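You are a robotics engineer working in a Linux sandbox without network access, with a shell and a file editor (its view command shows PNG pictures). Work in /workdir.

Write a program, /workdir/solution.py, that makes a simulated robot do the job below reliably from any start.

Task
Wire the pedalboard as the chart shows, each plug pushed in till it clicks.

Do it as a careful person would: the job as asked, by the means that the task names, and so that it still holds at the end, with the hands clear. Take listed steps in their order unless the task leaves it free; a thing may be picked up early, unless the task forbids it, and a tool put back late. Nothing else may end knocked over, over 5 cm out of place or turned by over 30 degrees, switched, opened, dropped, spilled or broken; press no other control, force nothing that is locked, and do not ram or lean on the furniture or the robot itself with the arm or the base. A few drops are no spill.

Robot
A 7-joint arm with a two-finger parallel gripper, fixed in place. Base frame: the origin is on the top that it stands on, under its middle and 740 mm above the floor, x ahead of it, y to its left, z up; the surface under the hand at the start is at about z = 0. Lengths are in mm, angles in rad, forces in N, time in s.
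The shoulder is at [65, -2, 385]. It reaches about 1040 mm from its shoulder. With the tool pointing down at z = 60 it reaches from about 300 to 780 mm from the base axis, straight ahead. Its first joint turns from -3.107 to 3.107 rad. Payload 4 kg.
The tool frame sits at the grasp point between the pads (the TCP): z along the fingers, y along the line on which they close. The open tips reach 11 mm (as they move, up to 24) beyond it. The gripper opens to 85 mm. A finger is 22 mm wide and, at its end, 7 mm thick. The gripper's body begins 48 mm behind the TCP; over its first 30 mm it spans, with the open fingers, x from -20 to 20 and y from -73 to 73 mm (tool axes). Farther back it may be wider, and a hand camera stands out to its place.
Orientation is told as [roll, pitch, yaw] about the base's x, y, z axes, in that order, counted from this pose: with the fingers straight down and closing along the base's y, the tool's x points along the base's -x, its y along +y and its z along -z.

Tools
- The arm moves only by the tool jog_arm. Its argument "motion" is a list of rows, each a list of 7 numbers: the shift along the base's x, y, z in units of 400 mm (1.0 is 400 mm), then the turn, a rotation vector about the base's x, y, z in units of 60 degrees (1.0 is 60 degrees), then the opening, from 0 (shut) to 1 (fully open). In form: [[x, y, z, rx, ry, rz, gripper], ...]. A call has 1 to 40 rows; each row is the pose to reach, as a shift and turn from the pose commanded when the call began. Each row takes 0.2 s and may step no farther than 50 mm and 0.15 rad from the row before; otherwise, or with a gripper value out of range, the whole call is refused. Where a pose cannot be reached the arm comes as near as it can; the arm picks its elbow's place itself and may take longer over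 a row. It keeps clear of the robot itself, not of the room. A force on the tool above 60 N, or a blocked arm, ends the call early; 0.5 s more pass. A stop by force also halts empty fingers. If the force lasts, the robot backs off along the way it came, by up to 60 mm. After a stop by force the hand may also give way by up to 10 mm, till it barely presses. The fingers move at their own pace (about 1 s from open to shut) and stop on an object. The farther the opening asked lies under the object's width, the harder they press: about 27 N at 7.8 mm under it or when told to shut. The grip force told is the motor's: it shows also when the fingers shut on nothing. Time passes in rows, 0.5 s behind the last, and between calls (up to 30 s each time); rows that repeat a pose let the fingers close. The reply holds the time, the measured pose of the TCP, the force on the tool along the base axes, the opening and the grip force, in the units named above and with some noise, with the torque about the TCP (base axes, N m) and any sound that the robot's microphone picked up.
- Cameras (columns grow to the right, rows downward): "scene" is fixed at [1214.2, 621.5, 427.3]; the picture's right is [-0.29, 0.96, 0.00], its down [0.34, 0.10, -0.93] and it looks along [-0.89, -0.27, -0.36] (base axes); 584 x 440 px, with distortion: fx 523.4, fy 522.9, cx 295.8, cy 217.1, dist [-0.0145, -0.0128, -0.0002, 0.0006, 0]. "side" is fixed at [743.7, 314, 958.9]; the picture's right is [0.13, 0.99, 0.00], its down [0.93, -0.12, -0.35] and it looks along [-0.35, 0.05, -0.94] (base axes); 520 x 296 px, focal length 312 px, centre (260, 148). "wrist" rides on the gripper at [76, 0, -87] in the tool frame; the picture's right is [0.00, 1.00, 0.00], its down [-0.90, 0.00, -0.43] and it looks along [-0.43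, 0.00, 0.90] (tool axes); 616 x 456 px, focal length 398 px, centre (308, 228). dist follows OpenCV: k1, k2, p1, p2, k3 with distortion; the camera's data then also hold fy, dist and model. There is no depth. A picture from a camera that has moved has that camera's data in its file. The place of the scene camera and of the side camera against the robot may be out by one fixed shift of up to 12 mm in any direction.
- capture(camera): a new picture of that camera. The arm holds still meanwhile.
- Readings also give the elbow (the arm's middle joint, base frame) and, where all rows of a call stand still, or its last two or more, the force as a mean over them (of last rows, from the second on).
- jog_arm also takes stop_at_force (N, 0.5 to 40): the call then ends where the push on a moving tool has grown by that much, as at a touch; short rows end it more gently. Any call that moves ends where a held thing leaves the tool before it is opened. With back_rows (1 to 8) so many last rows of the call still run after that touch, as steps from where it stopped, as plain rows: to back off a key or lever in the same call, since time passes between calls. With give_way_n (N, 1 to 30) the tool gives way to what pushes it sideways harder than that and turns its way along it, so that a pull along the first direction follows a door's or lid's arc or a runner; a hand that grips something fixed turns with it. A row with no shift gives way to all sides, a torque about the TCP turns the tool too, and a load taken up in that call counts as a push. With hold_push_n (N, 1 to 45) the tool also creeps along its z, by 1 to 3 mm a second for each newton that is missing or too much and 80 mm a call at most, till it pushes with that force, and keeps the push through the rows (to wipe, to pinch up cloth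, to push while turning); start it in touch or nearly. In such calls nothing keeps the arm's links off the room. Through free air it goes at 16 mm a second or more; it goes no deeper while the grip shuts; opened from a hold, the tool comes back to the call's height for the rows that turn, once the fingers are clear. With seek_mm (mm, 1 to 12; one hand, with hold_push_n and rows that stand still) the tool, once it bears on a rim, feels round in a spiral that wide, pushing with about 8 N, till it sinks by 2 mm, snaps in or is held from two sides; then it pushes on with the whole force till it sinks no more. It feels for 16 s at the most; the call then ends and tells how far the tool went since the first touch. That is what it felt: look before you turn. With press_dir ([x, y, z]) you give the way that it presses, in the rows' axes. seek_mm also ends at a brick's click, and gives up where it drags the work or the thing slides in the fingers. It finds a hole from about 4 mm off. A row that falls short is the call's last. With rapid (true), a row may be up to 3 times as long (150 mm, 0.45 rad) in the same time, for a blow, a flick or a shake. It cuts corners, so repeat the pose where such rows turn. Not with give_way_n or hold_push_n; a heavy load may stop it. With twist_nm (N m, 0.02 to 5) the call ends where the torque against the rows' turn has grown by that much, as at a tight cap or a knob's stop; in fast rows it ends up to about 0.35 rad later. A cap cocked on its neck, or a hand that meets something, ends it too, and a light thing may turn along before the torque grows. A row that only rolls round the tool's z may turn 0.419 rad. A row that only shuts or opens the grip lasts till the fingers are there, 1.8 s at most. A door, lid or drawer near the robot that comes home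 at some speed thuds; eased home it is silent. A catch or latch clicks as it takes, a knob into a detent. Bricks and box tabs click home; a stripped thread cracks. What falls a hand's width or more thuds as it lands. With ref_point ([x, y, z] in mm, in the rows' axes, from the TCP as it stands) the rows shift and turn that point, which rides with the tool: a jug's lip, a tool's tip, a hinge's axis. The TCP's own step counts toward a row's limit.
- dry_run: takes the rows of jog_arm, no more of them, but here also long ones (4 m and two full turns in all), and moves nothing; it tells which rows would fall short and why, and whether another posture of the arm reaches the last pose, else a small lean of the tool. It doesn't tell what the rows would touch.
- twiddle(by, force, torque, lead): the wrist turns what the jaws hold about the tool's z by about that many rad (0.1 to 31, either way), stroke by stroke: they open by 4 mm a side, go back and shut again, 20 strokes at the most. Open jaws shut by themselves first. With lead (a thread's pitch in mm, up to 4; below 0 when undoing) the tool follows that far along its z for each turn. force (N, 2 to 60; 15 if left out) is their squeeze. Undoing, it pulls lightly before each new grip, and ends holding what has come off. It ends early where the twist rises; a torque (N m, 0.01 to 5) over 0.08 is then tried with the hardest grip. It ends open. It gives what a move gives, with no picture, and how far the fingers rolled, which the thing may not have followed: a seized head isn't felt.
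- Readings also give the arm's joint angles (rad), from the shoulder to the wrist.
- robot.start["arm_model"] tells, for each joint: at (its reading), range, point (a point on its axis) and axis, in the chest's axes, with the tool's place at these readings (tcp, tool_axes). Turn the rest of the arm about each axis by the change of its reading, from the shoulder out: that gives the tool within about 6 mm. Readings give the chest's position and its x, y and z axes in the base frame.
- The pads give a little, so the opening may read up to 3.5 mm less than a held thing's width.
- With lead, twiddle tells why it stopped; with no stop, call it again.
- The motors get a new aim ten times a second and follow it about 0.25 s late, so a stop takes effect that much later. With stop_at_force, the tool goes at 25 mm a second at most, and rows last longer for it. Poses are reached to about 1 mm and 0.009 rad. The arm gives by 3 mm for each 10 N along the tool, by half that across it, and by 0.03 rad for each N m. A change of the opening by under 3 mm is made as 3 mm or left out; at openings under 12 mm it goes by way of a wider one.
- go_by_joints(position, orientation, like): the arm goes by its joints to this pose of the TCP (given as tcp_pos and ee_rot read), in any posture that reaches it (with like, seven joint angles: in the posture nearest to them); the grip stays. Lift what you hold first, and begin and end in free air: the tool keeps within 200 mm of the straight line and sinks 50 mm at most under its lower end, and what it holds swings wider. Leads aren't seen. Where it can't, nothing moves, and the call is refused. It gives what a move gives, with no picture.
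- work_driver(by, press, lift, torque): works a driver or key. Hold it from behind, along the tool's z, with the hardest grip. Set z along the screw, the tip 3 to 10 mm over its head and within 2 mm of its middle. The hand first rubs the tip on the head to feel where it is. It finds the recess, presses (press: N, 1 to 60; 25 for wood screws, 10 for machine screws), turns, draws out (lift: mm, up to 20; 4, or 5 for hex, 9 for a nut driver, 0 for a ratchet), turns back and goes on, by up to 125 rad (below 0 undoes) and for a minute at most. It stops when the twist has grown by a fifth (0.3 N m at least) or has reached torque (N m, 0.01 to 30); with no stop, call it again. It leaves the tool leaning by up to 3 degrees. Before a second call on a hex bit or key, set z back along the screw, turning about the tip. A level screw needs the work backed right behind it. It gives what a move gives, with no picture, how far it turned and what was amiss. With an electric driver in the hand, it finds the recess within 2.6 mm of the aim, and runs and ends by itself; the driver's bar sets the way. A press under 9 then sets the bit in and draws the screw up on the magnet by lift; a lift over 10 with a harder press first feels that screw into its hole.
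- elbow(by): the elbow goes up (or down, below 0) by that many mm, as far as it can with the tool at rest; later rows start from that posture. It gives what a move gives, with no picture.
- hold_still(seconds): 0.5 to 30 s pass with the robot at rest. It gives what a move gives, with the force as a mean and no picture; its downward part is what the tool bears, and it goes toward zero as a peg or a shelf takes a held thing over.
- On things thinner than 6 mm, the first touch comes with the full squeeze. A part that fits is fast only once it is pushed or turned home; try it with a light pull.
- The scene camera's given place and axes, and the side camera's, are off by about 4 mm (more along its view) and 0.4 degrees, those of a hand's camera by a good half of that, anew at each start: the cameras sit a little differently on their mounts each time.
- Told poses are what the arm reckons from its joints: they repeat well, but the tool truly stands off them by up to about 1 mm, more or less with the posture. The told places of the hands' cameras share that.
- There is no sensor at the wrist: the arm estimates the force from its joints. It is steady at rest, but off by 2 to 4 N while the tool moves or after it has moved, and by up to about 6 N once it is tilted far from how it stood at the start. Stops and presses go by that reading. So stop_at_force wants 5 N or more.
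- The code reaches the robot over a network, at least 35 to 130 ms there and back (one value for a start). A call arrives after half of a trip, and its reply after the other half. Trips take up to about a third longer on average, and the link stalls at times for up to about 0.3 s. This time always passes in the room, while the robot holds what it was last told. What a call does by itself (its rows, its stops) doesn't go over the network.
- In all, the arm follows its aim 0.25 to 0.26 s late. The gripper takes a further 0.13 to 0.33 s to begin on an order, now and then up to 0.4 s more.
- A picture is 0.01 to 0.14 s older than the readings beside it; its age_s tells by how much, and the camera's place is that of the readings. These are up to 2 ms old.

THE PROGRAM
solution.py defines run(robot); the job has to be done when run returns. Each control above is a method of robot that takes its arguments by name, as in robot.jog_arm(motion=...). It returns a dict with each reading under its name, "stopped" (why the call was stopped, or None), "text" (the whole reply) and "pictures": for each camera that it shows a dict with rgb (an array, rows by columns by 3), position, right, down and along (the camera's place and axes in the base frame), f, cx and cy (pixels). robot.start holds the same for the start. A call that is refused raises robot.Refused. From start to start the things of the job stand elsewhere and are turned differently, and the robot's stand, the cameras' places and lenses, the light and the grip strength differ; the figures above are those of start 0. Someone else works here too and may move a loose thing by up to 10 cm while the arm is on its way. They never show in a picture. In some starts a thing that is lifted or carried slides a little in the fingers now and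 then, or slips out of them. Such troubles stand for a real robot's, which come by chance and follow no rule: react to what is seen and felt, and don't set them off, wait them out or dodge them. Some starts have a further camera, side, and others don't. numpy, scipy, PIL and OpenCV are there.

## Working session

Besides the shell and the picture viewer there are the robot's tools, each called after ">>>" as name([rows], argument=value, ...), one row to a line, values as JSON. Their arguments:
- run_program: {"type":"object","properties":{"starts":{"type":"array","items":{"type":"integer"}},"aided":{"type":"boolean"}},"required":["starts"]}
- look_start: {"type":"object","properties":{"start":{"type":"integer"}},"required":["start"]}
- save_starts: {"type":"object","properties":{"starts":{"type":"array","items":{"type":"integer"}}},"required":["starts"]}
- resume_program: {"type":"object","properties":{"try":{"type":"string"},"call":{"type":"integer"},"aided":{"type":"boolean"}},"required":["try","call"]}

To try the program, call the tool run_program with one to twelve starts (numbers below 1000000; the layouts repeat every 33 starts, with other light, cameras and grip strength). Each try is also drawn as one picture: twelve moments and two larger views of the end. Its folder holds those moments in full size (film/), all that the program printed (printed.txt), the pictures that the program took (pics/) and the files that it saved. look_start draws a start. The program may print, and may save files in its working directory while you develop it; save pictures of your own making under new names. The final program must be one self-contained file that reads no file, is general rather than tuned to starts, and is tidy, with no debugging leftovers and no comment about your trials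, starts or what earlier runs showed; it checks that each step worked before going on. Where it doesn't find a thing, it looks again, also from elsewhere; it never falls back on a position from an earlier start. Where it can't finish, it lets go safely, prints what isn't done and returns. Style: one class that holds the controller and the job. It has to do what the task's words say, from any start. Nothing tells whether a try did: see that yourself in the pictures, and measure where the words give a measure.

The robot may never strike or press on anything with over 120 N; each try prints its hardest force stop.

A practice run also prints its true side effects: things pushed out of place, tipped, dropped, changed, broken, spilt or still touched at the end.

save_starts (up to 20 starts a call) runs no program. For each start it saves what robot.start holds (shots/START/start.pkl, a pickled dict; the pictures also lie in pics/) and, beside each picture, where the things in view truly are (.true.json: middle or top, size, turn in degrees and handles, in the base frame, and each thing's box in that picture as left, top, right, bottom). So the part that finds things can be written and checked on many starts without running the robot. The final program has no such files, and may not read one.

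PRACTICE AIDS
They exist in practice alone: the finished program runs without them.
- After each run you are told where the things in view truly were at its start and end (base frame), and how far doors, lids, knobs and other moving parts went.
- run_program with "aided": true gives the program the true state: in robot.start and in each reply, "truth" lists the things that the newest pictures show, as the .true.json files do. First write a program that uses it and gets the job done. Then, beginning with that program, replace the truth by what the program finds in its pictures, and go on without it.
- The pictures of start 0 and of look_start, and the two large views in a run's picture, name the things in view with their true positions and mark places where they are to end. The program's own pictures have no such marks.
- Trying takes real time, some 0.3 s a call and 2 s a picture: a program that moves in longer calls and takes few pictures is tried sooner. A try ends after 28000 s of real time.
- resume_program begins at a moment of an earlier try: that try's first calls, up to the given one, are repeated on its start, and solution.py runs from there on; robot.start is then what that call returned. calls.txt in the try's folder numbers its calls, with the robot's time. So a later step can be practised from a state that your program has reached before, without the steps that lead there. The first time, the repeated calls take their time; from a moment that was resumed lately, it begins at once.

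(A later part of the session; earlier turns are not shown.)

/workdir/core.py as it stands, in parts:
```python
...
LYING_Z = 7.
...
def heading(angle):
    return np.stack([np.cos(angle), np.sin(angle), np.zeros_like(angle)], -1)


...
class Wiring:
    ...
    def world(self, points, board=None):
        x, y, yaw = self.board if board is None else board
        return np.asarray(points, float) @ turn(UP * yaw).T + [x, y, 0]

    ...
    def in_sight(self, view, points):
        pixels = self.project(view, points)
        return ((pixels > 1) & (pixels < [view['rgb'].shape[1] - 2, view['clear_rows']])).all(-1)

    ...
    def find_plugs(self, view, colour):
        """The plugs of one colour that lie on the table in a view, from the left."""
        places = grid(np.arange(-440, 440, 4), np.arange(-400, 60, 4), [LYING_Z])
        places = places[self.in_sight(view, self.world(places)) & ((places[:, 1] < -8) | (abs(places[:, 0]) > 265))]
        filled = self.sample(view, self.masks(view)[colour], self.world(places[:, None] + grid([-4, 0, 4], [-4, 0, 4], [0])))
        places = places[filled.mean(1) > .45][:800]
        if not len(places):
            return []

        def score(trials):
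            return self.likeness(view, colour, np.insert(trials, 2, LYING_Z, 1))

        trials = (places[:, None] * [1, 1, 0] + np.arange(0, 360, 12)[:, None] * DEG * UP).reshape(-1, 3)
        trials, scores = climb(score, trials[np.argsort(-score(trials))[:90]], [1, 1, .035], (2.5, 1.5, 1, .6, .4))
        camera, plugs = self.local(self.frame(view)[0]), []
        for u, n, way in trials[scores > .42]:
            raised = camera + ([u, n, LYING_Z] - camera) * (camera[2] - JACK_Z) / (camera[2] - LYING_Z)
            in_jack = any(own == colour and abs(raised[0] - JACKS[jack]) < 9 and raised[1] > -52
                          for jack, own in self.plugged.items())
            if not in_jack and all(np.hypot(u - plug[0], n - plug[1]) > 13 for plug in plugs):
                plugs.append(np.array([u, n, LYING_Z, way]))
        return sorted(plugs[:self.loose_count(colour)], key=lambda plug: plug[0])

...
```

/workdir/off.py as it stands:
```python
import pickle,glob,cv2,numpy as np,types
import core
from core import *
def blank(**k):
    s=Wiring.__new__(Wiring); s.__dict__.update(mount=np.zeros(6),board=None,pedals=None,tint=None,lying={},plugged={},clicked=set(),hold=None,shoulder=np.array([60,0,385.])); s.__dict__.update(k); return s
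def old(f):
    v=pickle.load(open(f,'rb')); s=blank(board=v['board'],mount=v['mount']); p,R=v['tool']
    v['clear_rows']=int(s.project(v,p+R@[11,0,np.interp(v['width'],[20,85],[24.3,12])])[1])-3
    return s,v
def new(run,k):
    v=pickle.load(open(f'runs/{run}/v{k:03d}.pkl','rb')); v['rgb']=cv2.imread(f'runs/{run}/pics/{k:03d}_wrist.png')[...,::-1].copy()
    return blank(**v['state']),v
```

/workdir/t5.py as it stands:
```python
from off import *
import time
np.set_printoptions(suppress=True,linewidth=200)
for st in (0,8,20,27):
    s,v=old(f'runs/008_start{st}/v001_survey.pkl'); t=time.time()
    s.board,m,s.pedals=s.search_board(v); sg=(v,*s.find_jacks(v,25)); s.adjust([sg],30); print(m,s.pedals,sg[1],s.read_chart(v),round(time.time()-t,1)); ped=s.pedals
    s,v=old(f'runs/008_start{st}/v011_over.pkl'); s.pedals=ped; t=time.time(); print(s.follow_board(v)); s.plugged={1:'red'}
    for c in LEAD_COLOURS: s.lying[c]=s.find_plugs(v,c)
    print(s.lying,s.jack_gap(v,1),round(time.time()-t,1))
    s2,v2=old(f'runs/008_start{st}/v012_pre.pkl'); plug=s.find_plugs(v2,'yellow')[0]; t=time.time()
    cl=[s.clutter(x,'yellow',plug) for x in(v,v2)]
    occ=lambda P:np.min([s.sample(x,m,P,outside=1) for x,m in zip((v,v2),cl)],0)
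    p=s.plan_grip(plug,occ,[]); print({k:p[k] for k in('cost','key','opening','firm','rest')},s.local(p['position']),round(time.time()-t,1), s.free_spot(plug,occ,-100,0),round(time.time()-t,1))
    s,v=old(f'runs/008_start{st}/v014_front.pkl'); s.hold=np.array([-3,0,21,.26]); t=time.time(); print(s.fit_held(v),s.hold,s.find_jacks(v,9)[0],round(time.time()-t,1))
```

```bash
cd /workdir && sed -n 700,940p core.py
```

```text
        self.move(above, leg(68, plan['entry'], 30))
        rest = plan['rest'] + 1
        arrived = self.move(leg(BRUSH_Z, plan['entry'], 5), leg(BRUSH_Z, 0, 5), leg(rest, 0, 3), stop_at_force=8)
        if arrived or np.linalg.norm(self.pose()[0] - position - back * rest) < 2:
            self.move((position, attitude, opening, 5))
            self.grip(0)
            if abs(self.reply['grip_width'] - plan['width'] - .2) < (1 if plan['width'] == 14 else 2.5):
                reached, reached_attitude = self.pose()
                axis = heading(self.board[2] + plug[3]) @ reached_attitude
                self.hold = np.r_[(self.world(plug[:3]) - reached) @ reached_attitude * [1, 0, 1], np.arctan2(axis[2], -axis[0])]
                return True
        self.release(opening)
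        return False

    def holding(self):
        return self.reply['grip_width'] > 5

    def held_leg(self, point, way=90 * DEG, step=10):
        """The leg that lays the held plug level, with its barrel at a point of the board frame."""
        return self.leg(point, way, self.hold[3] + .012, self.hold[:3], 0, step)

    def carry(self, goal, way=90 * DEG):
        """Lifts the held plug clear of the board, takes it over the cords and lowers it to the goal."""
        position, attitude = self.aim
        start = self.local(position + attitude @ self.hold[:3])
        tip = self.local(position + attitude @ (self.hold[:3] + TIP * np.array([-np.cos(self.hold[3]), 0, np.sin(self.hold[3])])))
        used = JACKS[list(self.plugged)]

        def passes(first, second, margin):
            return ((used > min(first, second) - margin) & (used < max(first, second) + margin)).any()

        room = (60 if passes(start[0], tip[0], 14) and start[2] < JACK_Z - 8 else 12) + max(tip[1], start[1])
        out = -heading(self.board[2] + np.pi / 2) * max(room, 0)
        height = 72 if passes(start[0], goal[0], 28) else max(goal[2] + 8, 28)
        turning = np.array([start[0], min(start[1] - max(room, 0), -62), height])
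        legs = [(position + out + 4 * UP, attitude, 0, 8), (position + out + (height - start[2]) * UP, attitude, 0, 10)]
        legs += [(legs[-1][0] + self.world(turning) - self.world([*turning[:1], start[1] - max(room, 0), height]), attitude, 0, 10),
                 self.held_leg([goal[0], goal[1], height], way), self.held_leg(goal, way, 5)]
        return self.move(*legs, stop_at_force=11) and self.holding()

    def release(self, opening=22):
        self.hold = None
        self.grip(opening)
        self.withdraw()

    def lay_down(self, goal=None):
        """Lays the held plug on the table, at the goal (u, n) or else right below, and lets go."""
        if goal is not None and self.holding():
            self.carry([*goal, 24])
        if self.holding():
            position, attitude = self.aim
            corners = grid([-11, 11], [-18, 18], [TIPS]) @ attitude.T
            drop = min((position + attitude @ self.hold[:3])[2] - LYING_Z, position[2] + corners[:, 2].min()) - 1
            out = heading(self.board[2] + np.pi / 2) * max(self.local(position)[1] + 80, 0) * (goal is None)
            self.move((position - out, attitude, 0, 8), (position - out - drop * UP, attitude, 0, 4), stop_at_force=7)
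        self.release()

    def free_spot(self, plug, occupied, low, high):
        """A place (u, n) between low and high where a plug can lie clear of the others and in easy reach."""
        def cost(spot):
            point = np.array([*spot, LYING_Z])
            crowd = occupied(self.world(point + grid(np.arange(-20, 21, 4), np.arange(-34, 48, 4), [0]))[:, None]).mean()
            roll = np.arcsin(self.attitude(point, 90 * DEG, 10 * DEG, 21 * UP)[2, 1])
            return 15 * crowd + (roll / (10 * DEG)) ** 2 + np.hypot(*(spot - plug[:2])) / 100

        return min(grid(np.arange(low, high + 1, 10), np.arange(-150, -74, 15)), key=cost)

    # ---- Plugging in

    def push(self, depth):
        """Pushes the held plug on from the given depth, yielding sideways, till it clicks or is at its end."""
        ahead, start = heading(self.board[2] + np.pi / 2), self.pose()[0]
        self.heard.clear()
        sent, step = 0, PIN + 5 - depth
        while True:
            moving = self.nudge(ahead * step, 4, give_way_n=3)
            sent, step = sent + step, 2.5
            gone = (self.pose()[0] - start) @ ahead
            clicked = any('snap' in sound or 'click' in sound for sound in self.heard)
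            if clicked or not moving or depth + gone > PIN + 5 or sent - gone > 19:
                break
        if moving:
            self.nudge(-ahead * max(sent - gone - 1, 0), 6)
        self.aim = self.pose()
        return clicked

    def insert(self, colour, jack):
        """Takes the held plug to a jack and pushes it in; the hand ends empty and withdrawn."""
        def at(depth, miss=(0, 0)):
            return np.array([JACKS[jack] + miss[0], depth - TIP, JACK_Z + miss[1]])

        if not self.carry(at(-15)):
            return self.lay_down()
        for miss in ((0, 0), (0, 0), (0, -2.5), (0, 2.5)):
            view = self.look()
            jacks, pixels = self.find_jacks(view, 9)
            if len(jacks):
                self.adjust([(view, jacks, pixels)], 4)
            if self.fit_held(view) < .4 or not -8 * DEG < self.hold[3] < 30 * DEG or self.hold[2] > TIPS:
                break
            position, attitude, _, _ = self.held_leg(at(PIN / 2, miss))
            ahead = heading(self.board[2] + np.pi / 2)
            position = position - ahead * PIN / 2
            self.move((position - 7 * ahead, attitude, 0, 5))
            reached, reached_attitude = self.pose()
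            self.move((self.aim[0] + position - 4 * ahead - reached, attitude @ reached_attitude.T @ self.aim[1], 0, 5))
            self.nudge(16 * ahead, 3, stop_at_force=7)
            depth = (self.pose()[0] - position) @ ahead
            if not self.holding():
                break
            if depth > 7.5:
                self.plugged[jack] = colour
                if self.push(depth):
                    self.clicked.add(jack)
                return self.release()
            self.aim = self.pose()
            self.move(self.held_leg(at(-15), step=5))
        self.lay_down()

    def press_home(self, jack, gap):
        """Takes hold of a plug that stands in its jack and pushes it the rest of the way."""
        point, carried = np.array([JACKS[jack], PIN - TIP - gap - 4, JACK_Z]), 12 * UP
        position, attitude, _, _ = self.leg(point, lean=8 * DEG, carried=carried)
        back = attitude[:, 2] / attitude[2, 2]
        self.travel((position + 70 * back, attitude, 23, 30))
        self.grip(23)
        if self.move((position, attitude, 23, 4), stop_at_force=8):
            self.grip(0)
            if abs(self.reply['grip_width'] - 14.2) < 1 and self.push(PIN - gap):
                self.clicked.add(jack)
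        self.release()

    # ---- The job

    def fetch(self, colour, side, failed):
        """Picks up a loose plug; returns it, whether the grip will do for plugging in, and the obstacle map."""
        located = self.locate(colour, side)
        if not located:
            return None
        plug, views = located
        clutters = [self.clutter(view, colour, plug) for view in views]

        def occupied(points):
            return np.min([self.sample(view, mask, points, outside=1) for view, mask in zip(views, clutters)], 0)

        plan = self.plan_grip(plug, occupied, failed)
        if self.pick(plug, plan):
            return plug, plan['firm'], occupied
        failed.append(plan['key'])
        return None

    def set_aside(self, colour, edge):
        """Moves a lead to the left of the given u, where the cords of the others won't hang over it."""
        failed = []
        for _ in range(5):
            plugs = self.lying[colour]
            if plugs[-1][0] < edge - 12:
                return
            side, limit = (0, edge - 70) if len(plugs) > 1 and plugs[0][0] > edge - 55 else (-1, edge - 25)
            taken = self.fetch(colour, side, failed)
            if taken:
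                self.lay_down(self.free_spot(taken[0], taken[2], limit - 10, limit))
                self.overview(limit + 80)

    def plug_in(self, colour, side, jack, stays_left):
        """Gets a plug of the lead clicked into the jack, mending whatever goes amiss on the way."""
        failed, moved = [], False
        for _ in range(8):
            if jack in self.plugged and jack not in self.clicked:
                view = self.overview(JACKS[jack], -130, 230)
                gap = self.jack_gap(view, jack) if jack in self.plugged else None
                if gap is None:
                    self.plugged.pop(jack, None)
                else:
                    self.press_home(jack, gap)
            elif jack not in self.plugged:
                taken = self.fetch(colour, side, failed)
                if taken and taken[1]:
                    self.insert(colour, jack)
                elif taken:
                    plug, _, occupied = taken
                    used = JACKS[list(self.plugged) or [jack]]
                    low, high = (used.min() - 70, used.min() - 30) if stays_left else (used.max() + 45, used.max() + 145)
                    self.lay_down(self.free_spot(plug, occupied, low, high))
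            if jack in self.clicked:
                return

    def inspect(self):
        """Looks along the jacks and forgets the click of every plug that stands off its seat."""
        for u in (-125, 0, 125):
            view = self.overview(u, -125, 240)
            for jack in list(self.clicked):
                gap = self.jack_gap(view, jack) if abs(JACKS[jack] - u) < 70 else None
                if gap is not None and gap > 4:
                    self.clicked.discard(jack)

    def wire(self, lines):
        """Short lines go in from the left, each with the next lead; the longest goes last, over the others."""
        for place in ((0, -190, 410), (-130, -190), (130, -190), (0, -290, 400)):
            if sum(len(plugs) for plugs in self.lying.values()) < 2 * len(lines):
                self.overview(*place)
        colours = sorted(self.lying, key=lambda colour: np.mean(self.lying[colour], 0)[0])
        if len(colours) < len(lines):
            raise LookupError('too few leads were found')
        *short, longest = sorted(lines, key=lambda line: (line[1] - line[0], line[0]))
        self.set_aside(colours[0], JACKS[min(lines)[0]])
        steps = [(colour, 0, jack, False) for colour, line in zip(colours[1:], short) for jack in line]
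        steps += [(colours[0], -1, jack, True) for jack in longest[::-1]]
        for _ in range(3):
            for colour, side, jack, stays_left in steps:
                if jack not in self.clicked:
                    self.plug_in(colour, side, jack, stays_left)
            self.inspect()
            if len(self.clicked) == len(steps):
                return

    def run(self):
        lines = []
        try:
            lines = self.survey()
            self.wire(lines)
        except (LookupError, self.robot.Refused) as trouble:
            print('Stopped early:', trouble)
            if self.hold is not None:
                self.lay_down()
        missing = [jack for line in lines for jack in line if jack not in self.clicked]
        for jack in missing:
            print(f"Not done: {('IN', 'OUT')[jack % 2]} of the {PEDAL_COLOURS[self.pedals[jack // 2]]} pedal.")
        if not lines:
            print('Not done: no lead is plugged in.')
        elif not missing:
            print('All plugs have clicked in.')


def run(robot):
    Wiring(robot).run()
```

View /workdir/start0/pics/000_scene.png

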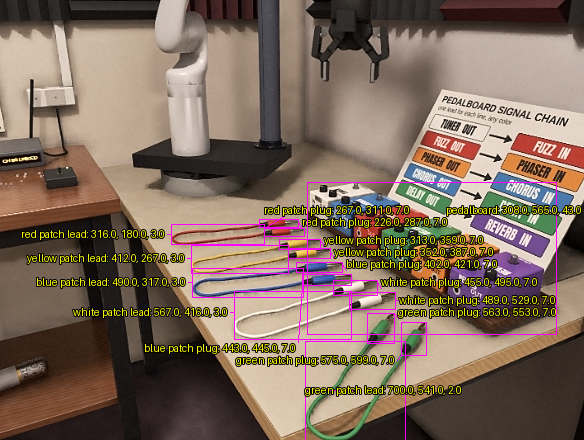

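```bash
cd /workdir && python - <<'E'
s=open('core.py').read()
s=s.replace("""            if not in_jack and all(np.hypot(u - plug[0], n - plug[1]) > 13 for plug in plugs):
""","""            whole = self.in_sight(view, self.world([u, n, LYING_Z] + heading(way) * [[-34], [34]])).all()
            if whole and not in_jack and all(np.hypot(u - plug[0], n - plug[1]) > 13 for plug in plugs):
""")
open('core.py','w').write(s)
E
python t5.py | cut -c1-260 | head -20; cat core.py dev.py > solution.py
```

```text
8.785714285714285 [5 3 0 2 1 4] [ 0  1  2  3  4  5  6  7  8  9 10 11] [(3, 5), (1, 3), (4, 1), (2, 4), (0, 2)] 0.6
True
{'red': [array([-267.1       ,  -54.9       ,    7.        ,    1.77995559])], 'yellow': [array([-146.        ,  -83.6       ,    7.        ,    1.41413706]), array([-98.5       , -91.1       ,   7.        ,   1.42407657])], 'green': [], 'blue': [], 'white': [
{'cost': np.float64(0.0), 'key': (-3, 0, 0), 'opening': 23.0, 'firm': True, 'rest': np.float64(0.0)} [-146.60467284  -90.77862901   26.14095835] 0.4 [-70. -75.] 0.5
0.8765998890833449 [-2.78203549  1.29626907 20.0862596   0.25721091] [0 3] 0.5
8.571428571428573 [5 3 0 2 1 4] [ 0  1  2  3  4  5  6  7  8  9 10 11] [(3, 5), (1, 3), (4, 1), (2, 4), (0, 2)] 0.5
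True
{'red': [], 'yellow': [array([-79.5       , -91.4       ,   7.        ,   1.65507657]), array([-28.5       , -94.        ,   7.        ,   1.13469755])], 'green': [], 'blue': [], 'white': []} -0.25 0.8
{'cost': np.float64(0.0), 'key': (-3, 0, 0), 'opening': 23.0, 'firm': True, 'rest': np.float64(0.0)} [-79.04139903 -96.96497365  26.14095835] 0.4 [-80. -90.] 0.4
0.8453300905453118 [-1.71932335 -0.83909399 19.75217175  0.28620233] [3] 0.4
8.642857142857142 [5 3 0 2 1 4] [ 0  1  2  3  4  5  6  7  8  9 10 11] [(3, 5), (1, 3), (4, 1), (2, 4), (0, 2)] 0.5
True
{'red': [array([-265.1       ,  -65.5       ,    7.        ,    1.91295559])], 'yellow': [], 'green': [], 'blue': [array([  3.5       , -97.6       ,   7.        ,   2.05995559])], 'white': []} 1.5 0.8
{'cost': np.float64(1.2), 'key': (-7, -12, 0), 'opening': 23.0, 'firm': True, 'rest': np.float64(0.0)} [ -93.36072045 -179.23181465   26.14095835] 0.2 [-100. -150.] 0.3
0.9361409140120176 [-4.19877685  0.75418405 21.3077981   0.26391022] [0 3] 0.3
8.5 [5 3 0 2 1 4] [ 0  1  2  3  4  5  6  7  8  9 10 11] [(3, 5), (1, 3), (4, 1), (2, 4), (0, 2)] 0.5
True
{'red': [array([-268.4       ,  -67.6       ,    7.        ,    1.90945559])], 'yellow': [], 'green': [], 'blue': [], 'white': []} 0.25 0.6
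{'cost': np.float64(1.6), 'key': (-3, 23, 0), 'opening': 23.0, 'firm': True, 'rest': np.float64(0.0)} [-140.37513272 -138.9711003    26.14095835] 0.3 [ -60. -135.] 0.3
0.9162066272504457 [-2.50711738  0.76320047 23.56444713  0.27155539] [0 3] 0.3
```

>>> run_program(starts=[0,27,3,14], aided=true)

```text
start 0: the program ran to its end; ended at 374 s after 226 calls; force stops 0; side effects: none; picture: runs/013_start0/film.png
truly, at the start (base frame, mm): red patch lead middle [316.0, 180.0, 3.0]; red patch plug middle [226.0, 287.0, 7.0], turned 30.0 degrees; red patch plug middle [267.0, 311.0, 7.0], turned 30.0 degrees; yellow patch lead middle [412.0, 267.0, 3.0]; yellow patch plug middle [313.0, 359.0, 7.0], turned 37.0 degrees; yellow patch plug middle [352.0, 387.0, 7.0], turned 37.0 degrees; blue patch lead middle [490.0, 317.0, 3.0]; blue patch plug middle [402.0, 421.0, 7.0], turned 30.0 degrees; blue patch plug middle [443.0, 445.0, 7.0], turned 30.0 degrees; white patch lead middle [567.0, 416.0, 3.0]; white patch plug middle [455.0, 495.0, 7.0], turned 44.0 degrees; white patch plug middle [489.0, 529.0, 7.0], turned 44.0 degrees; green patch lead middle [700.0, 541.0, 2.0]; green patch plug middle [563.0, 553.0, 7.0], turned 75.0 degrees; green patch plug middle [575.0, 599.0, 7.0], turned 75.0 degrees; pedalboard middle [308.0, 565.0, 43.0], turned 46.0 degrees
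truly, at the end (base frame, mm): red patch lead middle [436.0, 431.0, 30.0]; red patch plug middle [257.0, 414.0, 44.0], turned 44.0 degrees; red patch plug middle [460.0, 610.0, 44.0], turned 43.0 degrees; yellow patch lead middle [287.0, 384.0, 54.0]; yellow patch plug middle [221.0, 386.0, 44.0], turned 44.0 degrees; yellow patch plug middle [314.0, 473.0, 44.0], turned 43.0 degrees; blue patch lead middle [410.0, 386.0, 29.0]; blue patch plug middle [280.0, 442.0, 44.0], turned 43.0 degrees; blue patch plug middle [374.0, 530.0, 44.0], turned 43.0 degrees; white patch lead middle [457.0, 446.0, 36.0]; white patch plug middle [340.0, 498.0, 44.0], turned 43.0 degrees; white patch plug middle [433.0, 586.0, 44.0], turned 43.0 degrees; green patch lead middle [534.0, 499.0, 23.0]; green patch plug middle [400.0, 554.0, 44.0], turned 43.0 degrees; green patch plug middle [494.0, 641.0, 44.0], turned 43.0 degrees; pedalboard middle [300.0, 574.0, 43.0], turned 43.0 degrees
9 clicked

start 27: the program ran to its end; ended at 378 s after 214 calls; force stops 0; side effects: none; picture: runs/013_start27/film.png
truly, at the start (base frame, mm): red patch lead middle [217.0, -98.0, 3.0]; red patch plug middle [246.0, 39.0, 7.0], turned -22.0 degrees; red patch plug middle [291.0, 21.0, 7.0], turned -22.0 degrees; yellow patch lead middle [375.0, -134.0, 3.0]; yellow patch plug middle [352.0, -1.0, 7.0], turned 0.0 degrees; yellow patch plug middle [400.0, -1.0, 7.0], turned 0.0 degrees; blue patch lead middle [483.0, -114.0, 3.0]; blue patch plug middle [484.0, 22.0, 7.0], turned -10.0 degrees; blue patch plug middle [531.0, 13.0, 7.0], turned -10.0 degrees; white patch lead middle [637.0, -139.0, 3.0]; white patch plug middle [585.0, -12.0, 7.0], turned 12.0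 degrees; white patch plug middle [632.0, -2.0, 7.0], turned 12.0 degrees; green patch lead middle [714.0, -103.0, 3.0]; green patch plug middle [704.0, 34.0, 7.0], turned -6.0 degrees; green patch plug middle [752.0, 30.0, 7.0], turned -6.0 degrees; wiring chart middle [500.0, 387.0, 133.0], turned 0.0 degrees
truly, at the end (base frame, mm): red patch lead middle [488.0, 0.0, 30.0]; red patch plug middle [355.0, 121.0, 44.0], turned -4.0 degrees; red patch plug middle [636.0, 103.0, 44.0], turned -5.0 degrees; yellow patch lead middle [352.0, 79.0, 54.0]; yellow patch plug middle [310.0, 129.0, 44.0], turned -4.0 degrees; yellow patch plug middle [437.0, 119.0, 44.0], turned -5.0 degrees; blue patch lead middle [435.0, -11.0, 29.0]; blue patch plug middle [391.0, 122.0, 44.0], turned -4.0 degrees; blue patch plug middle [518.0, 112.0, 44.0], turned -5.0 degrees; white patch lead middle [511.0, -5.0, 36.0]; white patch plug middle [473.0, 116.0, 44.0], turned -4.0 degrees; white patch plug middle [600.0, 106.0, 44.0], turned -5.0 degrees; green patch lead middle [605.0, -26.0, 23.0]; green patch plug middle [554.0, 109.0, 44.0], turned -4.0 degrees; green patch plug middle [682.0, 100.0, 44.0], turned -5.0 degrees; pedalboard middle [502.0, 197.0, 43.0], turned -4.0 degrees
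9 clicked

start 3: the program ran to its end; ended at 418 s after 240 calls; force stops 0; side effects: none; picture: runs/013_start3/film.png
truly, at the start (base frame, mm): red patch lead middle [278.0, 189.0, 3.0]; red patch plug middle [181.0, 290.0, 7.0], turned 34.0 degrees; red patch plug middle [221.0, 317.0, 7.0], turned 34.0 degrees; yellow patch lead middle [372.0, 319.0, 5.0]; yellow patch plug middle [247.0, 373.0, 7.0], turned 57.0 degrees; yellow patch plug middle [275.0, 410.0, 7.0], turned 55.0 degrees; blue patch lead middle [422.0, 353.0, 4.0]; blue patch plug middle [320.0, 440.0, 7.0], turned 41.0 degrees; blue patch plug middle [355.0, 474.0, 7.0], turned 37.0 degrees; white patch lead middle [503.0, 426.0, 3.0]; white patch plug middle [398.0, 514.0, 7.0], turned 40.0 degrees; white patch plug middle [435.0, 545.0, 7.0], turned 40.0 degrees; green patch lead middle [598.0, 511.0, 3.0]; green patch plug middle [487.0, 592.0, 7.0], turned 44.0 degrees; green patch plug middle [522.0, 626.0, 7.0], turned 44.0 degrees; pedalboard middle [221.0, 550.0, 43.0], turned 45.0 degrees
truly, at the end (base frame, mm): red patch lead middle [358.0, 411.0, 31.0]; red patch plug middle [179.0, 392.0, 44.0], turned 45.0 degrees; red patch plug middle [379.0, 590.0, 44.0], turned 44.0 degrees; yellow patch lead middle [283.0, 313.0, 30.0]; yellow patch plug middle [147.0, 360.0, 44.0], turned 45.0 degrees; yellow patch plug middle [238.0, 450.0, 44.0], turned 45.0 degrees; blue patch lead middle [343.0, 372.0, 21.0]; blue patch plug middle [205.0, 417.0, 44.0], turned 45.0 degrees; blue patch plug middle [296.0, 507.0, 44.0], turned 45.0 degrees; white patch lead middle [400.0, 427.0, 22.0]; white patch plug middle [264.0, 475.0, 44.0], turned 45.0 degrees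; white patch plug middle [355.0, 564.0, 44.0], turned 45.0 degrees; green patch lead middle [459.0, 483.0, 23.0]; green patch plug middle [322.0, 532.0, 44.0], turned 45.0 degrees; green patch plug middle [413.0, 622.0, 44.0], turned 45.0 degrees; pedalboard middle [221.0, 550.0, 43.0], turned 45.0 degrees
10 clicked

start 14: the program ran to its end; ended at 471 s after 275 calls; force stops 0; side effects: none; picture: runs/013_start14/film.png
truly, at the start (base frame, mm): red patch lead middle [399.0, 127.0, 3.0]; red patch plug middle [296.0, 222.0, 7.0], turned 38.0 degrees; red patch plug middle [334.0, 251.0, 7.0], turned 38.0 degrees; yellow patch lead middle [467.0, 191.0, 3.0]; yellow patch plug middle [379.0, 294.0, 7.0], turned 30.0 degrees; yellow patch plug middle [421.0, 318.0, 7.0], turned 30.0 degrees; blue patch lead middle [542.0, 347.0, 4.0]; blue patch plug middle [418.0, 417.0, 7.0], turned 53.0 degrees; blue patch plug middle [460.0, 448.0, 7.0], turned 54.0 degrees; white patch lead middle [605.0, 356.0, 4.0]; white patch plug middle [516.0, 451.0, 7.0], turned 30.0 degrees; white patch plug middle [548.0, 487.0, 7.0], turned 33.0 degrees; green patch lead middle [709.0, 485.0, 3.0]; green patch plug middle [594.0, 561.0, 7.0], turned 47.0 degrees; green patch plug middle [627.0, 596.0, 7.0], turned 47.0 degrees; pedalboard middle [314.0, 511.0, 43.0], turned 45.0 degrees
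truly, at the end (base frame, mm): red patch lead middle [450.0, 372.0, 35.0]; red patch plug middle [271.0, 355.0, 44.0], turned 45.0 degrees; red patch plug middle [470.0, 553.0, 44.0], turned 44.0 degrees; yellow patch lead middle [374.0, 276.0, 23.0]; yellow patch plug middle [238.0, 322.0, 44.0], turned 45.0 degrees; yellow patch plug middle [330.0, 411.0, 44.0], turned 45.0 degrees; blue patch lead middle [425.0, 329.0, 22.0]; blue patch plug middle [297.0, 379.0, 44.0], turned 45.0 degrees; blue patch plug middle [387.0, 470.0, 44.0], turned 45.0 degrees; white patch lead middle [466.0, 381.0, 34.0]; white patch plug middle [354.0, 438.0, 44.0], turned 45.0 degrees; white patch plug middle [446.0, 527.0, 44.0], turned 44.0 degrees; green patch lead middle [549.0, 443.0, 24.0]; green patch plug middle [413.0, 494.0, 44.0], turned 45.0 degrees; green patch plug middle [504.0, 584.0, 44.0], turned 45.0 degrees; pedalboard middle [312.0, 513.0, 43.0], turned 45.0 degrees
10 clicked
```

```bash
cd /workdir; cat > lg.sh <<'E'
#!/bin/bash
# condensed log
grep -E '^\[|^   BOARD|STOP |^Not|^Stop|^All|Trace|Error|File' runs/$1/log.txt | grep -vE "HEARD.*snap" | sed -E 's/ J \[[^]]*\]//' | cut -c1-${2:-170}
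E
chmod +x lg.sh; ./lg.sh 013_start0; ls runs/013_start0 | head -5; ls runs/013_start0/pics | head
```

```text
[0] SEARCH [347.         518.           0.79775804] 8.357142857142858 [5 3 0 2 1 4]
[10] SEARCH [356.         515.           0.79594487] 8.857142857142858 [5 3 0 2 1 4]
[10] CHART [(3, 5), (1, 3), (4, 1), (2, 4), (0, 2)]
[21] STEP yellow 0 1 real 35
[26] LOCATE yellow [-146.  -84.    7.   81.] err [-1.7 -1.2  0. ] 0
[26] PLAN (-3, 0, 0) cost 0.0 open 23 lean 10 roll -0 firm
[40] HELD 0.90 [-3.7  1.2 19.8 10.4] moved [-0.3  1.2 -0.3  0.3] tiperr [-1.7 -0.3  1.3]
[46] PUSH from 11 peak 10 click
[51] STEP yellow 0 4 real 101
[57] LOCATE yellow [-88. -78.   7.  61.] err [-1.6 -0.4  0. ] 1
[57] PLAN (-3, 0, 0) cost 0.0 open 23 lean 10 roll -0 firm
[71] HELD 0.93 [-3.3  1.4 19.3 10.9] moved [-0.8  1.4 -0.3  0.4] tiperr [-1.8 -1.1  1.3]
[79] PUSH from 10 peak 15 click
[83] STEP blue 0 3 real 186
[87] LOCATE blue [ -40. -104.    7.   74.] err [-1.6 -0.9  0. ] 0
[87] PLAN (-3, 0, 0) cost 0.0 open 23 lean 10 roll 0 firm
[104] HELD 0.89 [-2.9  1.2 19.  10.6] moved [-0.6  1.2 -0.2  0.3] tiperr [-1.7 -0.7  1.8]
[112] PUSH from 11 peak 13 click
[116] STEP blue 0 6 real 295
[121] LOCATE blue [  14. -109.    7.   51.] err [-1.  -1.   0.4] -0
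[121] PLAN (-3, 0, 0) cost 0.0 open 23 lean 10 roll 0 firm
[135] HELD 0.91 [-2.7  1.  18.7 11.1] moved [-0.1  1.  -0.7  0.9] tiperr [-2.1 -1.2  1.7]
[144] PUSH from 10 peak 14 click
[148] STEP white 0 5 real 387
[152] LOCATE white [ 52. -90.  10.  88.] err [-0.7 -0.7  2.6] -0
[152] PLAN (-3, 0, 0) cost 0.0 open 23 lean 10 roll -0 firm
[169] HELD 0.89 [-2.9  1.2 20.3 10.1] moved [-0.1  1.2  2.4 -0.3] tiperr [-1.7  0.1  1. ]
[176] PUSH from 11 peak 9 click
[180] STEP white 0 8 real 480
[185] LOCATE white [102. -87.   9.  57.] err [-0.8 -1.8  2. ] -1
[185] PLAN (-3, 0, 0) cost 0.0 open 23 lean 10 roll -0 firm
[200] HELD 0.92 [-3.2  1.5 18.  11.1] moved [-0.6  1.5  0.9  0.9] tiperr [-1.5 -0.5  1.7]
[208] PUSH from 10 peak 11 click
[212] STEP green 0 7 real 575
[216] LOCATE green [ 172. -126.    7.  119.] err [-1.1  0.1  0. ] -0
[216] PLAN (-3, 0, 0) cost 0.6 open 23 lean 3 roll -10 firm
[235] HELD 0.94 [-1.7  1.2 20.4  3.9] moved [ 0.3  1.2 -0.5  0.5] tiperr [-0.8 -0.2  1.8]
[243] PUSH from 11 peak 11 click
[247] STEP green 0 10 real 665
[252] LOCATE green [210. -86.   7.  54.] err [-1.8 -1.4  0. ] -0
[252] PLAN (-3, 0, 0) cost 0.3 open 23 lean 10 roll -9 firm
[266] HELD 0.92 [-4.   1.  20.1 11.5] moved [-0.6  1.  -1.3  1.3] tiperr [-1.1 -1.1  1.2]
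[275] PUSH from 10 peak 18 click
[280] STEP red -1 9 real 759
[284] LOCATE red [-213.  -84.    7.   74.] err [-0.7 -0.8  0. ] -0
[284] PLAN (-3, 0, 0) cost 0.0 open 23 lean 10 roll 0 firm
[315] HELD 0.90 [-3.4  1.  19.1 10.3] moved [-0.4  1.  -0.2  0.2] tiperr [-1.   0.1  1. ]
[323] PUSH from 11 peak 9 click
[327] STEP red -1 2 real 929
[333] LOCATE red [-144. -112.    7.  158.] err [-1.3 -0.9  0. ] 1
[333] PLAN (-3, 0, 0) cost 0.0 open 23 lean 10 roll -0 firm
[348] HELD 0.92 [-1.4  1.1 18.6 10.9] moved [ 2.1  1.1 -1.4  0.7] tiperr [-1.1 -1.2  1.5]
[359] PUSH from 10 peak 24 NO CLICK
[366] BOARD LOST
[368] SEARCH [346.         523.           0.74794487] 6.928571428571429 [5 3 0 2 1 4]
[370] SEARCH [348.         526.           0.76175804] 7.261904761904763 [5 3 0 2 1 4]
[371] SEARCH [349.         525.           0.76394487] 6.571428571428571 [5 3 0 2 1 4]
[373] SEARCH [407.         581.           0.77194487] 6.726190476190475 [3 0 2 1 4 5]
Stopped early: the pedalboard was not found
Not done: IN of the blue pedal.
[373] END [1, 3, 4, 5, 6, 7, 8, 9, 10] real 1180
calls.txt
film
film.png
log.txt
pics
000_scene.json
000_scene.png
000_side.json
000_side.png
000_wrist.json
000_wrist.png
005_wrist.json
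005_wrist.png
008_wrist.json
008_wrist.png
```

View /workdir/runs/013_start0/film.png

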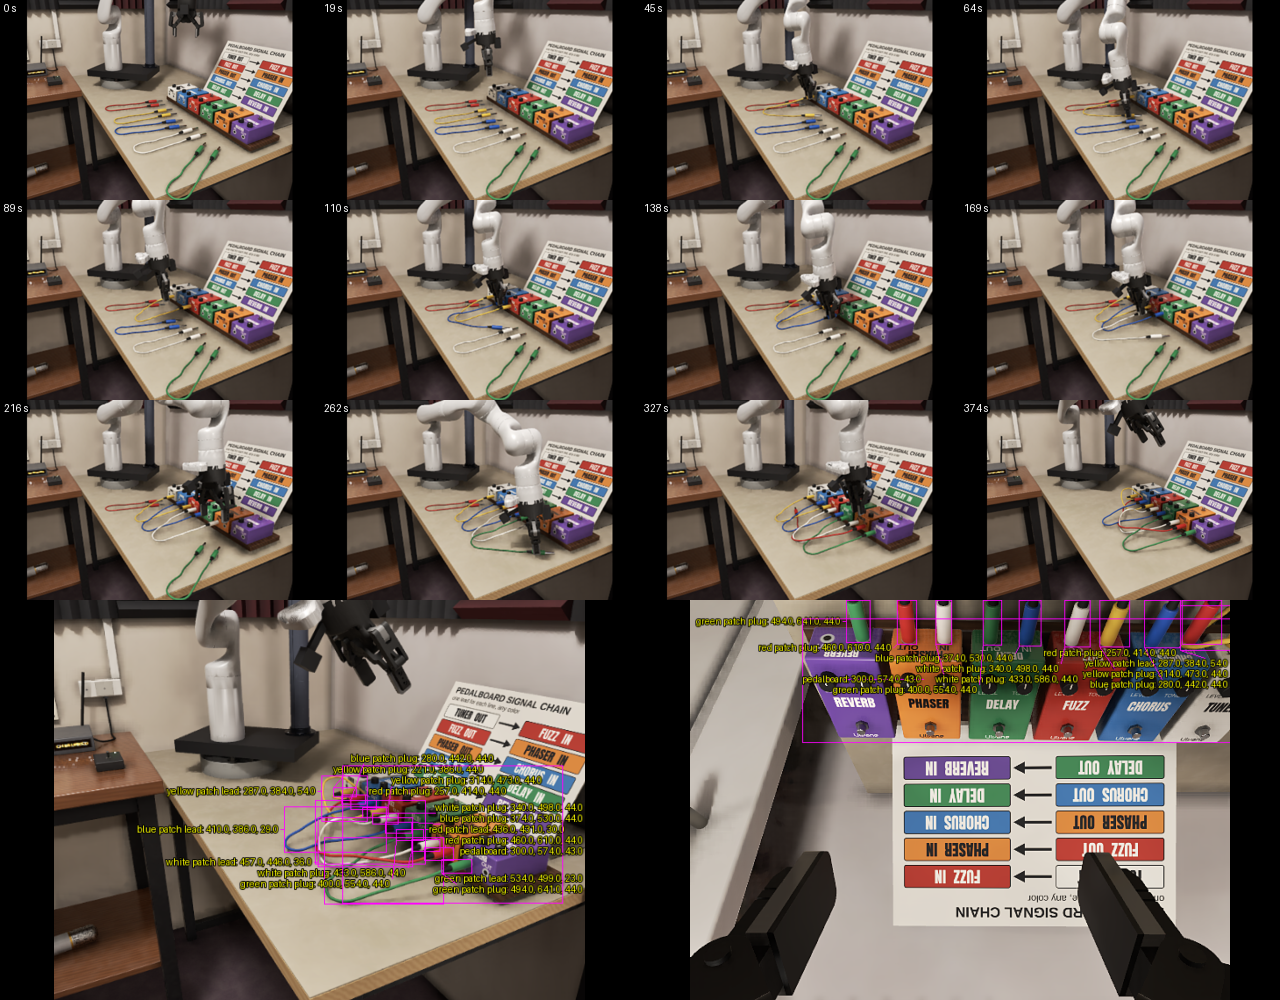

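```bash
cd /workdir && sed -n '/STEP red -1 2/,$p' runs/013_start0/log.txt | sed -E 's/ J \[[^]]*\]//' | cut -c1-200 | head -50; ./lg.sh 013_start27 | tail -32
```

```text
[327] STEP red -1 2 real 929
    jog#191 6  at [-82.9 -82.5 233.6] err [-0.5  1.5  0.6] 0.3 F [-1.2 -0.3 -1.6] w 85.1 
   LOOK#192 overview y(-186,-18,44;90) r(-143,-111,7;157) b(-104,-18,44;90) y(-58,-18,44;90) w(-21,-19,44;90) b(24,-18,44;90) g(61,-19,44;90) w(106,-18,44;90) r(143,-19,44;90) g(188,-20,44;90)
   board [0, 2] [0.04 0.16 0.06] 
    jog#193 2  at [ -14.2 -104.6  233.1] err [0.2 1.  0.1] 0.2 F [-0.5 -0.9 -1.1] w 85.1 
   LOOK#194 overview y(-186,-18,44;90) r(-143,-111,7;157) b(-104,-18,44;90) y(-58,-18,44;90) w(-22,-19,44;90) b(24,-18,44;90) g(60,-19,44;90) w(106,-18,44;90) r(143,-19,44;90) g(188,-20,44;90)
   board [0, 2, 11] [-0.37 -0.29 -0.07] 
    jog#195 4  at [-144.9  -76.5  121.9] err [-0.5  1.1  0.9] 0.4 F [-0.4 -0.5 -0.7] w 85.1 
   LOOK#196 locate 
[333] LOCATE red [-144. -112.    7.  158.] err [-1.3 -0.9  0. ] 1
[333] PLAN (-3, 0, 0) cost 0.0 open 23 lean 10 roll -0 firm
    jog#197 9  at [-122.3 -120.3  122.4] err [0.4 0.1 0.4] 0.4 F [-0.7  0.4 -2.2] w 23.2 
    jog#198 2  at [-127.  -118.1   94.5] err [0.2 0.4 0.4] 0.1 F [ 0.6  0.2 -0.8] w 23.2 
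    jog#199 18 stop=8 at [-137.6 -113.6   27.2] err [0.5 0.5 0.1] 0.2 F [-1.   1.  -1.3] w 23.2 
    jog#200 1  at [-137.5 -113.6   26. ] err [ 0.8  0.4 -0.1] 0.2 F [-1.3  0.9 -1.3] w 23.2 
    jog#201 1  at [-137.5 -113.6   26. ] err [ 0.8  0.4 -0.1] 0.2 F [-1.3  0.6 -1.2] w 14.3 
    jog#202 18 stop=11 at [-141.2  -71.    63.6] err [-0.2  0.2  0.7] 0.4 F [-0.5 -2.2 -0.6] w 14.3 
   LOOK#203 insert 
   board [2] [-0.04  0.16 -0.01] 
[348] HELD 0.92 [-1.4  1.1 18.6 10.9] moved [ 2.1  1.1 -1.4  0.7] tiperr [-1.1 -1.2  1.5]
    jog#204 3  at [-140.1  -60.8   62.2] err [-0.2  0.2  0.3] 0.2 F [-2.  -3.4 -1.7] w 14.3 
    jog#205 1  at [-139.9  -58.9   61.9] err [-0.2 -0.6  0.2] 0.5 F [-1.9 -3.2 -1.2] w 14.3 
    jog#206 6 stop=7 at [-139.5  -44.2   61.6] err [ 0.3 -1.9 -0.1] 0.1 F [ 0.3 -6.1 -2.2] w 14.3 
    jog#207 7 give=3 at [-139.6  -29.1   62.3] err [  0.1 -12.    0.6] 1.1 F [ -1.6 -18.9  -0.3] w 14.3 
    jog#208 1 give=3 at [-139.8  -28.5   62.5] err [ -0.  -13.9   0.8] 1.4 F [ -2.1 -21.6  -0.2] w 14.3 
    jog#209 1 give=3 at [-140.   -27.7   62.6] err [ -0.3 -15.6   0.9] 1.4 F [ -3.2 -23.7   1.2] w 14.3 
    jog#210 1 give=3 at [-140.5  -24.3   62.5] err [ -0.7 -14.7   0.8] 1.5 F [ -3.5 -23.    0.5] w 14.3 
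    jog#211 1 give=3 at [-140.7  -21.7   62.2] err [ -0.9 -14.6   0.5] 1.5 F [ -3.5 -23.    1.9] w 14.0 
    jog#212 1 give=3 at [-140.8  -19.7   62.1] err [ -1.1 -15.    0.4] 1.3 F [ -4.2 -23.1   1. ] w 14.0 
    jog#213 1 give=3 at [-142.4   -8.6   62.3] err [-2.6 -6.5  0.6] 1.1 F [ -4.3 -11.5   1.6] w 14.3 
    jog#214 1  at [-142.4   -8.6   62.3] err [-2.6 -2.9  0.6] 0.9 F [-3.7 -6.5  1.1] w 14.3 
[359] PUSH from 10 peak 24 NO CLICK
    jog#215 1  at [-142.2   -8.9   62.4] err [ 0.1 -0.3  0.1] 0.5 F [ 0.2 -0.8  0.6] w 22.1 
    jog#216 8 stop=9 at [-141.4  -16.6  122.4] err [1.  3.5 0.4] 1.2 F [-1.3  0.9  0.1] w 22.1 
    jog#217 2  at [-140.6  -52.8  143.1] err [0.4 1.2 0.1] 0.5 F [-0.9  0.5 -0.2] w 84.8 
   LOOK#218 overview y(-188,2,44;88) r(-143,-4,44;88) b(-107,-1,44;87) y(-61,-4,44;87) w(-25,-5,44;87) b(22,-8,44;87) g(57,-10,44;87) w(103,-11,44;87) r(139,-14,44;87) g(185,-17,44;87)
[366] BOARD LOST
    jog#219 5  at [   0.4 -119.4  311.8] err [ 0.4  0.6 -0.2] 0.4 F [-0.9  0.2 -0.4] w 84.8 
   LOOK#220 front_view 
[368] SEARCH [346.         523.           0.74794487] 6.928571428571429 [5 3 0 2 1 4]
   board [11] [ 0.1  -1.02 -0.14] 
    jog#221 1  at [   0.5 -169.5  338.9] err [ 0.5  0.5 -1.1] 0.6 F [-2.5 -0.9 -1.6] w 84.8 
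   LOOK#222 front_view 
[370] SEARCH [348.         526.           0.76175804] 7.261904761904763 [5 3 0 2 1 4]
   board [11] [-3.22 -3.25 -0.46] 
    jog#223 3  at [ -90.  -119.5  329.8] err [-0.   0.5 -0.2] 0.6 F [-2.3  0.2 -0.1] w 85.1 
   LOOK#224 front_view 
[371] SEARCH [349.         525.           0.76394487] 6.571428571428571 [5 3 0 2 1 4]
   board [0] [-3.47 -0.13  0.02] 
    jog#225 4  at [  90.5 -119.6  329. ] err [ 0.5  0.4 -1. ] 0.3 F [-2.5  0.2 -0.2] w 84.8 
[193] LOCATE white [ 140. -106.    9.   44.] err [-0.7 -0.4  2. ] -2
[193] PLAN (-3, 0, 0) cost 0.0 open 23 lean 10 roll 0 firm
[208] HELD 0.95 [-3.1  1.2 19.  11.3] moved [0.  1.2 0.3 1.1] tiperr [-1.8 -0.6  1.7]
[214] PUSH from 9 peak 13 click
[219] STEP green 0 7 real 565
[224] LOCATE green [209. -82.   8.  86.] err [-0.9 -0.   1. ] -0
[224] PLAN (-3, 0, 0) cost 0.0 open 23 lean 10 roll 0 firm
[244] HELD 0.91 [-3.8  0.8 19.5 10.4] moved [-1.   0.8  0.4  0.2] tiperr [-1.   0.5  2.4]
[250] PUSH from 11 peak 12 click
[255] STEP green 0 10 real 649
[259] LOCATE green [251. -81.   7.  47.] err [-0.9  0.1  0. ] -0
[259] PLAN (-3, 0, 0) cost 0.0 open 23 lean 10 roll -0 firm
[275] HELD 0.87 [-3.7  0.8 19.4 10.3] moved [-1.3  0.8 -0.4 -0.1] tiperr [-0.8  0.7  2.2]
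[283] PUSH from 11 peak 13 click
[288] STEP red -1 9 real 748
[292] LOCATE red [-205. -112.    7.   70.] err [-1.6  0.3  0. ] -0
[292] PLAN (-3, 0, 0) cost 0.5 open 23 lean 10 roll 10 firm
[321] HELD 0.94 [-2.6  1.1 22.6  6.6] moved [ 0.   1.1 -0.1 -3.6] tiperr [-1.8 -0.3  7.5]
[328] PUSH from 11 peak 15 click
[333] STEP red -1 2 real 909
[341] LOCATE red [-155. -130.    7.  163.] err [-1.1  0.2  0. ] 0
[341] PLAN (-3, 0, 0) cost 0.0 open 23 lean 10 roll -0 firm
[356] HELD 0.91 [-2.2  1.  19.3 10.7] moved [ 0.8  1.  -0.8  0.4] tiperr [-0.9  0.5  1.7]
[365] PUSH from 10 peak 24 NO CLICK
[371] BOARD LOST
[373] SEARCH [499.         130.           6.20937214] 6.8809523809523805 [5 3 0 2 1 4]
[374] SEARCH [497.    130.     -0.072] 7.25 [5 3 0 2 1 4]
[376] SEARCH [496.         132.           6.20755897] 6.702380952380953 [5 3 0 2 1 4]
[378] SEARCH [578.         126.           6.19555897] 6.428571428571429 [3 0 2 1 4 5]
Stopped early: the pedalboard was not found
Not done: IN of the blue pedal.
[378] END [1, 3, 4, 5, 6, 7, 8, 9, 10] real 1133
```

```bash
cd /workdir && ./lg.sh 013_start3 | grep -v -E "HELD|PLAN \(-3, 0, 0\) cost 0.0" ; echo; ./lg.sh 013_start14 | grep -v -E "HELD|PLAN \(-3, 0, 0\) cost 0.0"
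```

```text
[0] SEARCH [249.         492.           0.79775804] 8.05952380952381 [5 3 0 2 1 4]
[9] SEARCH [273.         503.           0.78394487] 8.5 [5 3 0 2 1 4]
[9] CHART None
[11] SEARCH [271.         502.           0.77375804] 8.5 [5 3 0 2 1 4]
[11] CHART [(3, 5), (1, 3), (4, 1), (2, 4), (0, 2)]
[28] LOCATE red [-213.  -92.    7.   79.] err [-0.5 -0.4  0. ] -0
[37] LAY [-257.  -90.]
[41] CARRY FAILED
[56] LOCATE red [-166. -101.    7.   80.] err [-1.2  0.3  0. ] 0
[66] LAY [-212. -105.]
[79] STEP yellow 0 1 real 140
[84] LOCATE yellow [-105.  -80.    7.  102.] err [-0.8 -0.5  0. ] -0
[106] PUSH from 11 peak 14 click
[111] STEP yellow 0 4 real 232
[116] LOCATE yellow [-56. -46.   7.  86.] err [-1.1  0.2  0. ] 1
[135] PUSH from 11 peak 11 click
[140] STEP blue 0 3 real 316
[143] LOCATE blue [ -0. -59.   7.  57.] err [-0.9  0.6 -0. ] 1
[169] PUSH from 11 peak 15 click
[173] STEP blue 0 6 real 424
[177] LOCATE blue [  30. -100.    7.   49.] err [-1.4 -0.8  0. ] 0
[199] PUSH from 10 peak 14 click
[204] STEP white 0 5 real 514
[208] LOCATE white [100. -87.   8.  84.] err [ 0.1 -0.6  1. ] -1
[236] PUSH from 11 peak 11 click
[240] STEP white 0 8 real 607
[244] LOCATE white [144. -88.   8.  49.] err [-0.3 -0.4  1. ] -1
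[265] PUSH from 10 peak 10 click
[270] STEP green 0 7 real 692
[273] LOCATE green [218. -94.   8.  89.] err [-0.9 -0.3  1. ] -1
[301] PUSH from 11 peak 13 click
[306] STEP green 0 10 real 795
[310] LOCATE green [259. -90.   7.  43.] err [-0.8 -0.1  0. ] -1
[333] PUSH from 9 peak 11 click
[338] STEP red -1 9 real 881
[342] LOCATE red [-212. -105.    7.   91.] err [-1.6  0.   0. ] -1
[378] PUSH from 11 peak 10 click
[382] STEP red -1 2 real 1038
[387] LOCATE red [-153. -132.    7.  153.] err [-1.9  0.4 -0.8] 0
[409] PUSH from 10 peak 14 click
All plugs have clicked in.
[418] END [1, 2, 3, 4, 5, 6, 7, 8, 9, 10] real 1179

[0] SEARCH [366.         464.           0.76794487] 8.785714285714286 [5 3 0 2 1 4]
[10] SEARCH [362.         459.           0.78394487] 8.714285714285715 [5 3 0 2 1 4]
[10] CHART [(3, 5), (1, 3), (4, 1), (2, 4), (0, 2)]
[25] LOCATE red [-219. -128.    7.   83.] err [-0.4  0.4  0. ] -0
[35] LAY [-257. -135.]
[52] LOCATE red [-172. -134.    7.   82.] err [-0.5  0.4  0. ] -1
[62] LAY [-212. -135.]
[75] STEP yellow 0 1 real 136
[80] LOCATE yellow [-111. -137.    7.   75.] err [-1.2 -0.1  0. ] 0
[104] PUSH from 12 peak 14 click
[108] STEP yellow 0 4 real 231
[115] LOCATE yellow [ -51. -135.    7.   34.] err [-1.5  0.4  0. ] -1
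[139] PUSH from 12 peak 14 click
[144] STEP blue 0 3 real 326
[147] LOCATE blue [  8. -78.   7.  98.] err [-0.8 -0.3  0. ] 0
    jog#100 6 stop=7 at [-103.6  -50.7   65. ] err [-0.4 -8.   0.3] 0.3 F [ 3.2 -1.6 -0.1] w 14.3 STOP stopped in row 6: the force on the tool changed by as much as was a
[179] PUSH from 11 peak 15 click
[184] STEP blue 0 6 real 463
[188] LOCATE blue [ 66. -46.   7.  65.] err [-1.5  0.6  0. ] -1
[210] PUSH from 11 peak 16 click
[215] STEP white 0 5 real 566
[219] LOCATE white [  99. -111.    8.   34.] err [-0.7 -0.3  1. ] -2
[247] PUSH from 11 peak 17 click
[252] STEP white 0 8 real 697
[256] LOCATE white [ 137. -135.    7.   35.] err [0.1 0.1 0. ] -1
[280] PUSH from 11 peak 15 click
[284] STEP green 0 7 real 802
[288] LOCATE green [ 235. -100.    7.   90.] err [-0.2  0.7  0. ] -2
[288] PLAN (-3, 0, 0) cost 0.8 open 23 lean 10 roll -12 firm
[317] PUSH from 11 peak 13 click
[321] STEP green 0 10 real 911
[325] LOCATE green [274. -96.   7.  37.] err [-0.4 -0.3  0. ] -2
[325] PLAN (-3, 0, 0) cost 1.6 open 23 lean 10 roll -17 firm
[341] LAY None
[355] LOCATE green [190. -67.   7.  61.] err [-1.3 -0.1  0. ] -1
[376] PUSH from 11 peak 11 click
[380] STEP red -1 9 real 1086
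[385] LOCATE red [-211. -138.    7.   92.] err [-0.2 -0.   0. ] 1
[424] PUSH from 11 peak 14 click
[428] STEP red -1 2 real 1253
[432] LOCATE red [-178. -177.    7.  166.] err [-1.   0.6 -0.3] -3
[432] PLAN (-3, 0, 0) cost 0.3 open 23 lean 10 roll -0 firm
[460] PUSH from 11 peak 15 click
All plugs have clicked in.
[471] END [1, 2, 3, 4, 5, 6, 7, 8, 9, 10] real 1446
```

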